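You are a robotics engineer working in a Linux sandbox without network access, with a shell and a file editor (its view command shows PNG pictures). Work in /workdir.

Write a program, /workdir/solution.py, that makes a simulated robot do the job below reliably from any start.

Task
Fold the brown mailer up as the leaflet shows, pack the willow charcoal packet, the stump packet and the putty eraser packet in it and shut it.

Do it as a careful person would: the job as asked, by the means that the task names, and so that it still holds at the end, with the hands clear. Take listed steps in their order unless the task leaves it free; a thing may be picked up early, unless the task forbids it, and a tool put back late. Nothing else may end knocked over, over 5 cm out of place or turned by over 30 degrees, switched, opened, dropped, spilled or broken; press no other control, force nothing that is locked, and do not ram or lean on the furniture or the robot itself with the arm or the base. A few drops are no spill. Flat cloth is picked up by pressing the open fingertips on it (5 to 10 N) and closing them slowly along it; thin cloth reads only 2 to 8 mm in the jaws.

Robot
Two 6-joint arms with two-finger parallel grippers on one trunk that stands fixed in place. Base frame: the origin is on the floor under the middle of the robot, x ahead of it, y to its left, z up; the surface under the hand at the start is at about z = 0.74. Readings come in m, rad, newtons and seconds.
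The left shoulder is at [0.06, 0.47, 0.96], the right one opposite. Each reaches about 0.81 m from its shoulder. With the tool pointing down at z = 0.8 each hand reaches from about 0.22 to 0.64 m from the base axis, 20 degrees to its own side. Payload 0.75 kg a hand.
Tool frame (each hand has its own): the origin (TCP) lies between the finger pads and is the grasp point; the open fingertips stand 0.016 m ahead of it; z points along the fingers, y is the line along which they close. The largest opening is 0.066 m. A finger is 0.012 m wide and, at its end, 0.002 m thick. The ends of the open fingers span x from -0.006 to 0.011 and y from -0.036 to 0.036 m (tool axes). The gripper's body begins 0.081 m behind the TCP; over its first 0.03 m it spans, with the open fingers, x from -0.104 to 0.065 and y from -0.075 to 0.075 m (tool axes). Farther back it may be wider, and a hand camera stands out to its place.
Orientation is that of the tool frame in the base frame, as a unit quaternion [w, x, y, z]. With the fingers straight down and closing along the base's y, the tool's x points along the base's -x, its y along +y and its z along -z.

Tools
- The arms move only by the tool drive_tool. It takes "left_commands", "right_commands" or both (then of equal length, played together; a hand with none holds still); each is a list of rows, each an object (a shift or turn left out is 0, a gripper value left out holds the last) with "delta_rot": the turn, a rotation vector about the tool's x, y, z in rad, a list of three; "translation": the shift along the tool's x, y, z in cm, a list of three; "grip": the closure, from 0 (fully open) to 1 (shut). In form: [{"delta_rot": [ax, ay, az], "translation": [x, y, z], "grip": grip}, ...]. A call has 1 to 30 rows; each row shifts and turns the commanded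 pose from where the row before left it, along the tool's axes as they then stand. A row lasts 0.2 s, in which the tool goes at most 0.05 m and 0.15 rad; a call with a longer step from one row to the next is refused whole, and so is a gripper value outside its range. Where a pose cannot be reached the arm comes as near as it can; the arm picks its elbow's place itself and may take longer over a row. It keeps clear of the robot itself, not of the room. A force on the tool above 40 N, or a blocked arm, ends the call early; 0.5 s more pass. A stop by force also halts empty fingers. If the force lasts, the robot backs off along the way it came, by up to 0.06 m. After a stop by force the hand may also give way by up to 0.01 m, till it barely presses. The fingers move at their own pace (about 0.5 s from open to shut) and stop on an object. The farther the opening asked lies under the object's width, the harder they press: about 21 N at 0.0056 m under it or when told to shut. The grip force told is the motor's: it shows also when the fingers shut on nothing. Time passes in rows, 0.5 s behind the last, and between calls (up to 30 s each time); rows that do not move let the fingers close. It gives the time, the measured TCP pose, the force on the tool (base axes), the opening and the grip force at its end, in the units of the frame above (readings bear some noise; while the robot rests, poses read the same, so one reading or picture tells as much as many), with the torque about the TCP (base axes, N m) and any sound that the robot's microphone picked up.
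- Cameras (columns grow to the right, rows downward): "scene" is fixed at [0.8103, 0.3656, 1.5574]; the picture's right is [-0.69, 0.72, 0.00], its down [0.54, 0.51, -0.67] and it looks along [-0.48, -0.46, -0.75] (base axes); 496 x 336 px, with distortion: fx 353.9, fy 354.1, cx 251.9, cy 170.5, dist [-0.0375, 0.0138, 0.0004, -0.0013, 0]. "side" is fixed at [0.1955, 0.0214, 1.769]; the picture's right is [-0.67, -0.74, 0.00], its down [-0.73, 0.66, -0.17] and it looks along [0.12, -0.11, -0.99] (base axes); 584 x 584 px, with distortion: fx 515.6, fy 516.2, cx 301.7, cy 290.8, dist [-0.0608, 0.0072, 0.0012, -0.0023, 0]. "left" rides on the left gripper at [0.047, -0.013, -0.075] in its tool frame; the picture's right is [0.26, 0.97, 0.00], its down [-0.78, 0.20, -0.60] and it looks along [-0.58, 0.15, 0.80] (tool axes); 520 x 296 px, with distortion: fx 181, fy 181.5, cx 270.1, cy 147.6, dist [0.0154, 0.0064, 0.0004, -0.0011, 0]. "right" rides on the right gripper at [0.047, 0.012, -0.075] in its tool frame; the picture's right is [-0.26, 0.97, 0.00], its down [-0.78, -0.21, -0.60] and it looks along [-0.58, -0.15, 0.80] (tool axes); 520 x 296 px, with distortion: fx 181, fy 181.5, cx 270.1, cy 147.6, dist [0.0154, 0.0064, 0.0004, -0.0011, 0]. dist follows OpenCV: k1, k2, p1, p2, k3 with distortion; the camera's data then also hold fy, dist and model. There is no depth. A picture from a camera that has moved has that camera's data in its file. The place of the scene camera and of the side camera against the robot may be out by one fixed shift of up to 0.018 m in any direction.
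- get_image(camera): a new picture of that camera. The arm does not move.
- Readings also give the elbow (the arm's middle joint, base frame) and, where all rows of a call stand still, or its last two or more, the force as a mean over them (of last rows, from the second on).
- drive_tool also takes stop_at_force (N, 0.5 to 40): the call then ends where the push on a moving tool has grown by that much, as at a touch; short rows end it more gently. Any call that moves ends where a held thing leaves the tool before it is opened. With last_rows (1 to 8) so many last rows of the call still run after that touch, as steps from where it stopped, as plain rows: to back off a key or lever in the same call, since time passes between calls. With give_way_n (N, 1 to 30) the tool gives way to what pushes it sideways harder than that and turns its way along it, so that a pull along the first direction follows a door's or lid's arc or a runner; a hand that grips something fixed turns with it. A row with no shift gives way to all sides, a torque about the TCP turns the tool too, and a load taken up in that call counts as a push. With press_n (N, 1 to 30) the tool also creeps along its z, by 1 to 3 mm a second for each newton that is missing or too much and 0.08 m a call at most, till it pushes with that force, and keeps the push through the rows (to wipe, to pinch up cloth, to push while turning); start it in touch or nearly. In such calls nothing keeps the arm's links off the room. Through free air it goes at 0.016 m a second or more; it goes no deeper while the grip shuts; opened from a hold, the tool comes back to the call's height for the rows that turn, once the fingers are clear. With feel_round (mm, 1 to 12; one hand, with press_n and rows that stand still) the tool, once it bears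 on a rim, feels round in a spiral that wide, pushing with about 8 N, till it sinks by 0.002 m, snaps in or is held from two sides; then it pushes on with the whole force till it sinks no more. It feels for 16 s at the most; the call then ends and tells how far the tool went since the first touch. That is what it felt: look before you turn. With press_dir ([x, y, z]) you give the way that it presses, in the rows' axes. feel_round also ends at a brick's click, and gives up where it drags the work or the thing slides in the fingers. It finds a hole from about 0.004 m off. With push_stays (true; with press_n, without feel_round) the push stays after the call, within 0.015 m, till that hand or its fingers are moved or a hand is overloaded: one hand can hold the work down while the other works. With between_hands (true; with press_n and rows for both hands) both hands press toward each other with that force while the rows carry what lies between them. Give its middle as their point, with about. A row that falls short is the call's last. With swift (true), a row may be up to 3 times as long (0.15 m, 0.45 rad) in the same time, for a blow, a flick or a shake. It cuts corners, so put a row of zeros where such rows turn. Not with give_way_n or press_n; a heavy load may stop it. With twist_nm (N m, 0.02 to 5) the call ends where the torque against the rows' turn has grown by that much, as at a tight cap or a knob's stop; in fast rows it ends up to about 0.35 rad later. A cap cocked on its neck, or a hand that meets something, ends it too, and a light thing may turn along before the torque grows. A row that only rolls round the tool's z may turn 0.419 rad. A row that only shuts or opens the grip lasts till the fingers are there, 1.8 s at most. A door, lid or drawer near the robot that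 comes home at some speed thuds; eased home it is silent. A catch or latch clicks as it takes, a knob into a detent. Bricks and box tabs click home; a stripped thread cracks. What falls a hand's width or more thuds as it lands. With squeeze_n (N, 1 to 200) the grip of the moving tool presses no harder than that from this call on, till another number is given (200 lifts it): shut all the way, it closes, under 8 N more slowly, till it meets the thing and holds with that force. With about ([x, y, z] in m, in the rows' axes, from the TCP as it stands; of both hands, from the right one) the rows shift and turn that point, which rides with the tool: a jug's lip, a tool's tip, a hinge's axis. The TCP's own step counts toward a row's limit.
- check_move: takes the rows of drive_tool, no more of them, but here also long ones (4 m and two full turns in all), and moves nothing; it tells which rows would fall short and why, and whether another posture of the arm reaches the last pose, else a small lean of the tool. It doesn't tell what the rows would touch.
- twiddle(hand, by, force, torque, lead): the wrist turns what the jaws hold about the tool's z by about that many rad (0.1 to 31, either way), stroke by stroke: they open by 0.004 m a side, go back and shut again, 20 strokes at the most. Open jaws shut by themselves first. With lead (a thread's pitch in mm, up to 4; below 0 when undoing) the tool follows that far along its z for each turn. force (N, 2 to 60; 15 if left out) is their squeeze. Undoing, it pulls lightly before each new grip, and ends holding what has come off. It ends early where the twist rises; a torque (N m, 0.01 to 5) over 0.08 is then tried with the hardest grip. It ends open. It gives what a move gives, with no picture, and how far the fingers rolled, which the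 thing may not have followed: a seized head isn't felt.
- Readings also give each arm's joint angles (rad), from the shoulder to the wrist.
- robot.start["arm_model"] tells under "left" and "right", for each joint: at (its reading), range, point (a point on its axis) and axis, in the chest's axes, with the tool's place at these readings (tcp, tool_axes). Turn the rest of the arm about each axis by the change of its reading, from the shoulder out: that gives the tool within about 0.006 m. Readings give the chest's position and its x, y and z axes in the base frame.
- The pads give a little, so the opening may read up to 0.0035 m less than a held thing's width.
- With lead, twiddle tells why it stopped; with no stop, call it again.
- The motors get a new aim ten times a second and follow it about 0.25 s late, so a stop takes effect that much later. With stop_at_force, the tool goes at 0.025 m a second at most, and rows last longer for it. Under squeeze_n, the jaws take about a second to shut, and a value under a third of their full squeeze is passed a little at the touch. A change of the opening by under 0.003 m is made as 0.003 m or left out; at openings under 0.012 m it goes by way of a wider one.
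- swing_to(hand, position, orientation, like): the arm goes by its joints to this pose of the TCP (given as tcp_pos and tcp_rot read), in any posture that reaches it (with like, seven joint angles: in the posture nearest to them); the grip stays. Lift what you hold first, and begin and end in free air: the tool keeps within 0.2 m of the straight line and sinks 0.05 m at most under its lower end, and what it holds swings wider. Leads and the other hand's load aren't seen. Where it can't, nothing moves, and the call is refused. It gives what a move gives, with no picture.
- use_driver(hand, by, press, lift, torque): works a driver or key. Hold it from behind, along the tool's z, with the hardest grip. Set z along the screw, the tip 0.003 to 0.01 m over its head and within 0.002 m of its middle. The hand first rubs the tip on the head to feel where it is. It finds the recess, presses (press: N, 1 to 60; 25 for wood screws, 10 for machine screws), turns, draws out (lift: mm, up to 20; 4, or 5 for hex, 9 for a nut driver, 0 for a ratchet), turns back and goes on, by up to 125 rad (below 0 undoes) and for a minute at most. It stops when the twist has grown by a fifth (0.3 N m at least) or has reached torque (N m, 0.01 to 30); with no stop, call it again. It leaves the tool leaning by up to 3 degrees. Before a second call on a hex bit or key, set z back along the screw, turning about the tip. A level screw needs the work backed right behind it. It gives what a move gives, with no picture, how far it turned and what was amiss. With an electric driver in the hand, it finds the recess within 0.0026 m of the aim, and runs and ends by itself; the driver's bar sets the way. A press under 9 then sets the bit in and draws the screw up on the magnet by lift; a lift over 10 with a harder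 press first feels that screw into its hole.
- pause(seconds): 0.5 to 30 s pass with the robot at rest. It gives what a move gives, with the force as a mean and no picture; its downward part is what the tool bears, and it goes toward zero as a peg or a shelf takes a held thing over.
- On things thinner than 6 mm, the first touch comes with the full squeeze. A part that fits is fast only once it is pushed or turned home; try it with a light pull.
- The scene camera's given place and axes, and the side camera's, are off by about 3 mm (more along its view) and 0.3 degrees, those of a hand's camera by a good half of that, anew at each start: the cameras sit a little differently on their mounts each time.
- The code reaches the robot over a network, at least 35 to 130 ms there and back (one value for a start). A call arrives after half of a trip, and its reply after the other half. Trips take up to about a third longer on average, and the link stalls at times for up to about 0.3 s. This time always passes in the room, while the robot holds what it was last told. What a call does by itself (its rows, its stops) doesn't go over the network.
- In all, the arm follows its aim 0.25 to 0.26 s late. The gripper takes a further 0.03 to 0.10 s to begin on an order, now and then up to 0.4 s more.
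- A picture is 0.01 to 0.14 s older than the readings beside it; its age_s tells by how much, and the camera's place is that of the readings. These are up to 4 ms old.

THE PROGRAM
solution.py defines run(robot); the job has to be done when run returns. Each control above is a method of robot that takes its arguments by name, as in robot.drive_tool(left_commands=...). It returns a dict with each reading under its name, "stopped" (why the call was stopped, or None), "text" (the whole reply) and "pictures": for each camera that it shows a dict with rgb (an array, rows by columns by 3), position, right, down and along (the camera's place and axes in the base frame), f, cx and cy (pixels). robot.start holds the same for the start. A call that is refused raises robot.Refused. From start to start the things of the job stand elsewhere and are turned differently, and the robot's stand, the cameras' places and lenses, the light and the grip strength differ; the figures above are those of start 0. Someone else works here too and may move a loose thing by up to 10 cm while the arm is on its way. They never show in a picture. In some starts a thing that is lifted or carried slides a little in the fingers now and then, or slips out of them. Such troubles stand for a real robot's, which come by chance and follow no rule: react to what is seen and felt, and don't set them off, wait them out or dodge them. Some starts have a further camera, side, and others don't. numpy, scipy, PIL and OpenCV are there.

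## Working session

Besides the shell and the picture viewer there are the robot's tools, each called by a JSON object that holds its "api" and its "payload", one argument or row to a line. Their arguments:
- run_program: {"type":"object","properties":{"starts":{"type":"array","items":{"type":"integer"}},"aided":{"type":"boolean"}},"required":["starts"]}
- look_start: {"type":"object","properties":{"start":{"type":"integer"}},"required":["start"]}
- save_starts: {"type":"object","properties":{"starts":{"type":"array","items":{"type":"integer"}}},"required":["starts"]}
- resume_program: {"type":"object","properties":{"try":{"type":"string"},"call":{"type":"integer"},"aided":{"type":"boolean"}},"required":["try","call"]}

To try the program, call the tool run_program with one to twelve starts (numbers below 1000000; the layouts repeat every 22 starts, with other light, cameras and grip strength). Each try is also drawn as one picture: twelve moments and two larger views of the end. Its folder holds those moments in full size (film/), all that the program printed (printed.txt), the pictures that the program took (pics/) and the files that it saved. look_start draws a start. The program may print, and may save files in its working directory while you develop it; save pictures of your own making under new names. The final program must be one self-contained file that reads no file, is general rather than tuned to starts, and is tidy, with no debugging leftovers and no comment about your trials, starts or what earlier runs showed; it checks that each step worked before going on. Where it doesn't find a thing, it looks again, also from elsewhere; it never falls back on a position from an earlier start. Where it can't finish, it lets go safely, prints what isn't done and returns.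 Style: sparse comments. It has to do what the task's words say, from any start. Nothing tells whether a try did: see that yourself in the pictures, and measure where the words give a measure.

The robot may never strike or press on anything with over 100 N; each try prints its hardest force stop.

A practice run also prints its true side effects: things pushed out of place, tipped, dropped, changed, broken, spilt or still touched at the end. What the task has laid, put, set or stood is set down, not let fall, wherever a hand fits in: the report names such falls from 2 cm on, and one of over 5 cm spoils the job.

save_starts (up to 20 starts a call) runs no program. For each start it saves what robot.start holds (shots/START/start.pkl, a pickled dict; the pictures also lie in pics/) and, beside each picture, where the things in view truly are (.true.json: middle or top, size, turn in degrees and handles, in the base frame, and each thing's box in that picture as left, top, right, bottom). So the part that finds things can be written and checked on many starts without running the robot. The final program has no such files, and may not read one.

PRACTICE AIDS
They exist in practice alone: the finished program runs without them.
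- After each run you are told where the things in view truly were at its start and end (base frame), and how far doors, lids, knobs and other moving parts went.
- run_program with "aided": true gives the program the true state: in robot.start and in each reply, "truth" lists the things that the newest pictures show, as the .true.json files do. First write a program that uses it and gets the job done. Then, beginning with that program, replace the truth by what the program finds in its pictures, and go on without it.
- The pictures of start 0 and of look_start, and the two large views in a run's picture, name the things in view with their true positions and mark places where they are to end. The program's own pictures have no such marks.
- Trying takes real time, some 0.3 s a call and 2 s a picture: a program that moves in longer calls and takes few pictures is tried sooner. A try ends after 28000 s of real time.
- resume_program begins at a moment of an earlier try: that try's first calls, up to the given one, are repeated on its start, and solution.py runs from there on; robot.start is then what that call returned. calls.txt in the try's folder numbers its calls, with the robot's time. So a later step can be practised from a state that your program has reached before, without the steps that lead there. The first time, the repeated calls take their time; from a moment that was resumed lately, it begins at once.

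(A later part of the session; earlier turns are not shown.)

View /workdir/v/ends.png

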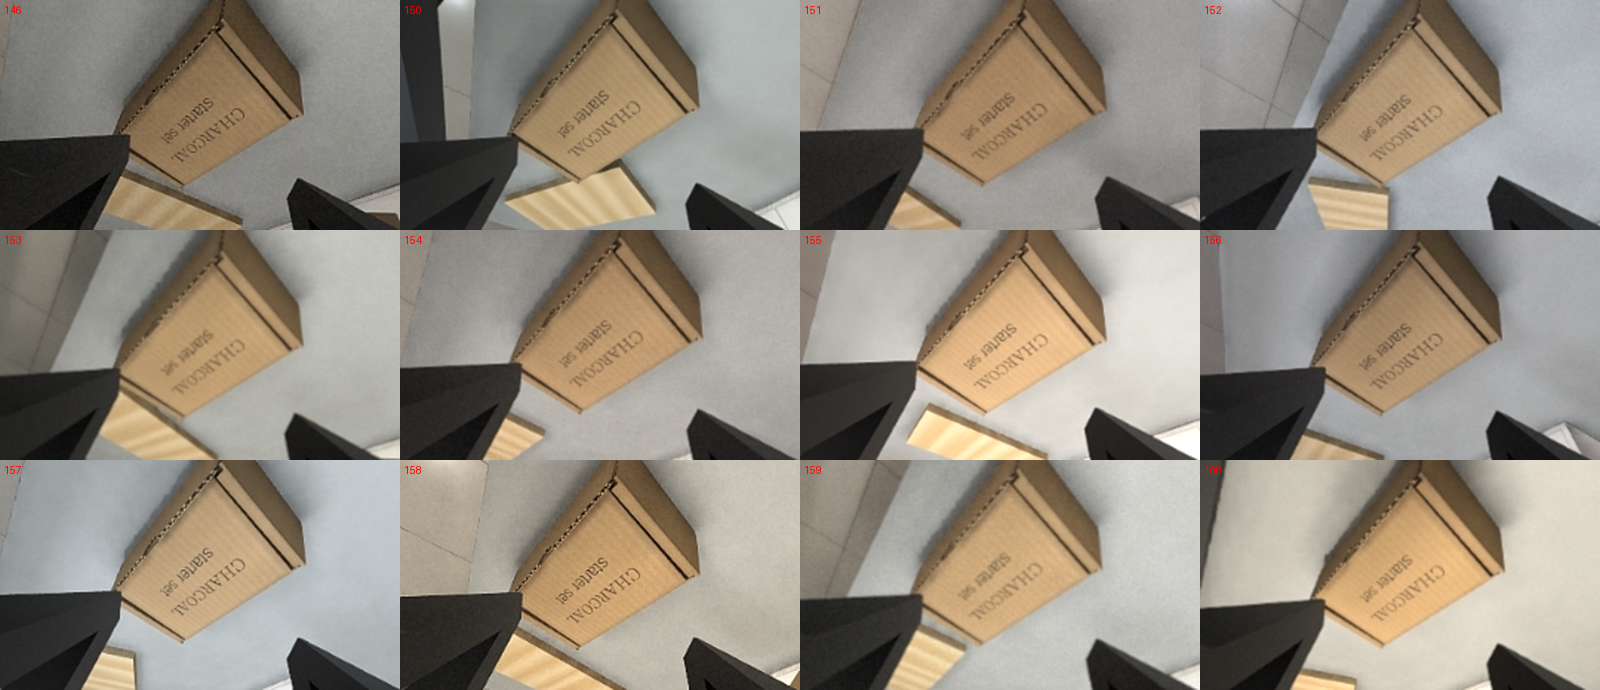

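```bash
cd /workdir && cmp solution.py old/solution_111.py && cmp solution.py runs/111_start160/solution.py && echo "final file = tested file"; grep -nE "^import|^from|open\(|truth|pickle" solution.py; for d in $(ls -d runs/0[0-8][0-9]_* runs/09[0-3]_* | head -200); do if ! grep -q "truth\|harness\|lib" $d/solution.py 2>/dev/null; then echo "$d $(wc -l < $d/solution.py) lines, $(wc -l < $d/calls.txt) calls"; fi; done | head; head -30 runs/001_*/solution.py
```

```text
final file = tested file
3:from contextlib import suppress
4:from functools import partial
6:import cv2
7:import numpy as np
8:from scipy.ndimage import gaussian_filter, map_coordinates
9:from scipy.optimize import least_squares, minimize
10:from scipy.spatial import ConvexHull, cKDTree
11:from scipy.spatial.transform import Rotation
runs/026_start6 8 lines, 48 calls
runs/027_start6 9 lines, 74 calls
runs/028_start6 9 lines, 102 calls
runs/029_start6 9 lines, 102 calls
runs/030_start6 7 lines, 58 calls
runs/031_start6 9 lines, 86 calls
runs/074_start6 10 lines, 415 calls
runs/076_start8 7 lines, 213 calls
runs/077_start6 7 lines, 199 callshead: cannot open 'runs/001_*/solution.py' for reading: No such file or directory
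```

```bash
cd /workdir && for d in $(ls -dtr runs/* | head -4); do echo "== $d: $(wc -l < $d/solution.py) lines, $(wc -l < $d/calls.txt) calls"; head -12 $d/solution.py | cut -c1-140; done
```

```text
== runs/003_start0: 41 lines, 39 calls
import numpy as np, os, json
from scipy.spatial.transform import Rotation as Rot
def R_of(q): return Rot.from_quat([q[1],q[2],q[3],q[0]]).as_matrix()
def run(robot):
    print(os.getcwd(), os.listdir('.'))
    r=robot.start
    print([t['name'] for t in r['truth']] if isinstance(r['truth'],list) else r['truth'].keys())
    cmd={h:(np.array(r[h+'_tcp_pos']),R_of(r[h+'_tcp_rot'])) for h in ('left','right')}
    def go(h,p,R,grip=None,step=0.03):
        p0,R0=cmd[h]; p=np.array(p,float)
        rv=Rot.from_matrix(R0.T@R).as_rotvec()
        n=int(max(1,np.ceil(np.linalg.norm(p-p0)/step),np.ceil(np.linalg.norm(rv)/0.14)))
== runs/004_start3: 39 lines, 143 calls
import sys; sys.path.insert(0,'/workdir/dev')
import numpy as np, pickle, time
from kin import *
def run(robot):
    r=robot.start; T={t['name']:t for t in r['truth']}; c=np.array(T['brown mailer']['centre'])
    rng=np.random.default_rng(1); log=[]
    def swing(h,p,R):
        q=Rot.from_matrix(R).as_quat(); j=ik(h,p,R); s=SG[h]
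        o=robot.swing_to(hand=h,position=[float(x) for x in p],orientation=[float(q[3]),*map(float,q[:3])],like=[float(x) for x in (s*j[0],j
        return o
    park={'left':(np.array([0.36,0.5,1.0]),lean(0,0)),'right':(np.array([0.36,-0.5,1.0]),lean(0,0))}
    for h in park: swing(h,*park[h])
== runs/004_start6: 39 lines, 143 calls
import sys; sys.path.insert(0,'/workdir/dev')
import numpy as np, pickle, time
from kin import *
def run(robot):
    r=robot.start; T={t['name']:t for t in r['truth']}; c=np.array(T['brown mailer']['centre'])
    rng=np.random.default_rng(1); log=[]
    def swing(h,p,R):
        q=Rot.from_matrix(R).as_quat(); j=ik(h,p,R); s=SG[h]
        o=robot.swing_to(hand=h,position=[float(x) for x in p],orientation=[float(q[3]),*map(float,q[:3])],like=[float(x) for x in (s*j[0],j
        return o
    park={'left':(np.array([0.36,0.5,1.0]),lean(0,0)),'right':(np.array([0.36,-0.5,1.0]),lean(0,0))}
    for h in park: swing(h,*park[h])
== runs/005_start6: 27 lines, 58 calls
import sys; sys.path.insert(0,'/workdir/dev')
from lib import *
def run(robot):
    B=Bot(robot,CAL6); L,Rr=B.A['left'],B.A['right']; shots=[]
    B.go('right',([0.40,-0.3,1.0],lean(0,0)))
    # finger silhouettes
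    B.go('left',([0.42,0.02,0.90],lean(-90,45,0)),grip=0)
    B.go('right',([0.42,-0.075,0.95],lean(90,10,0)))
    for roll,g in ((0,0),(0,1),(90,0),(90,1),(-90,0)):
        B.go('left',([0.42,0.02,0.88],lean(-90,45,roll)),grip=g); c=B.pic('right'); shots.append((c,L.now(),Rr.now(),L.w,fk('right',Rr.q)))
    pickle.dump(shots,open('shots.pkl','wb'))
    B.go('right',([0.40,-0.3,1.0],lean(0,0)))
```

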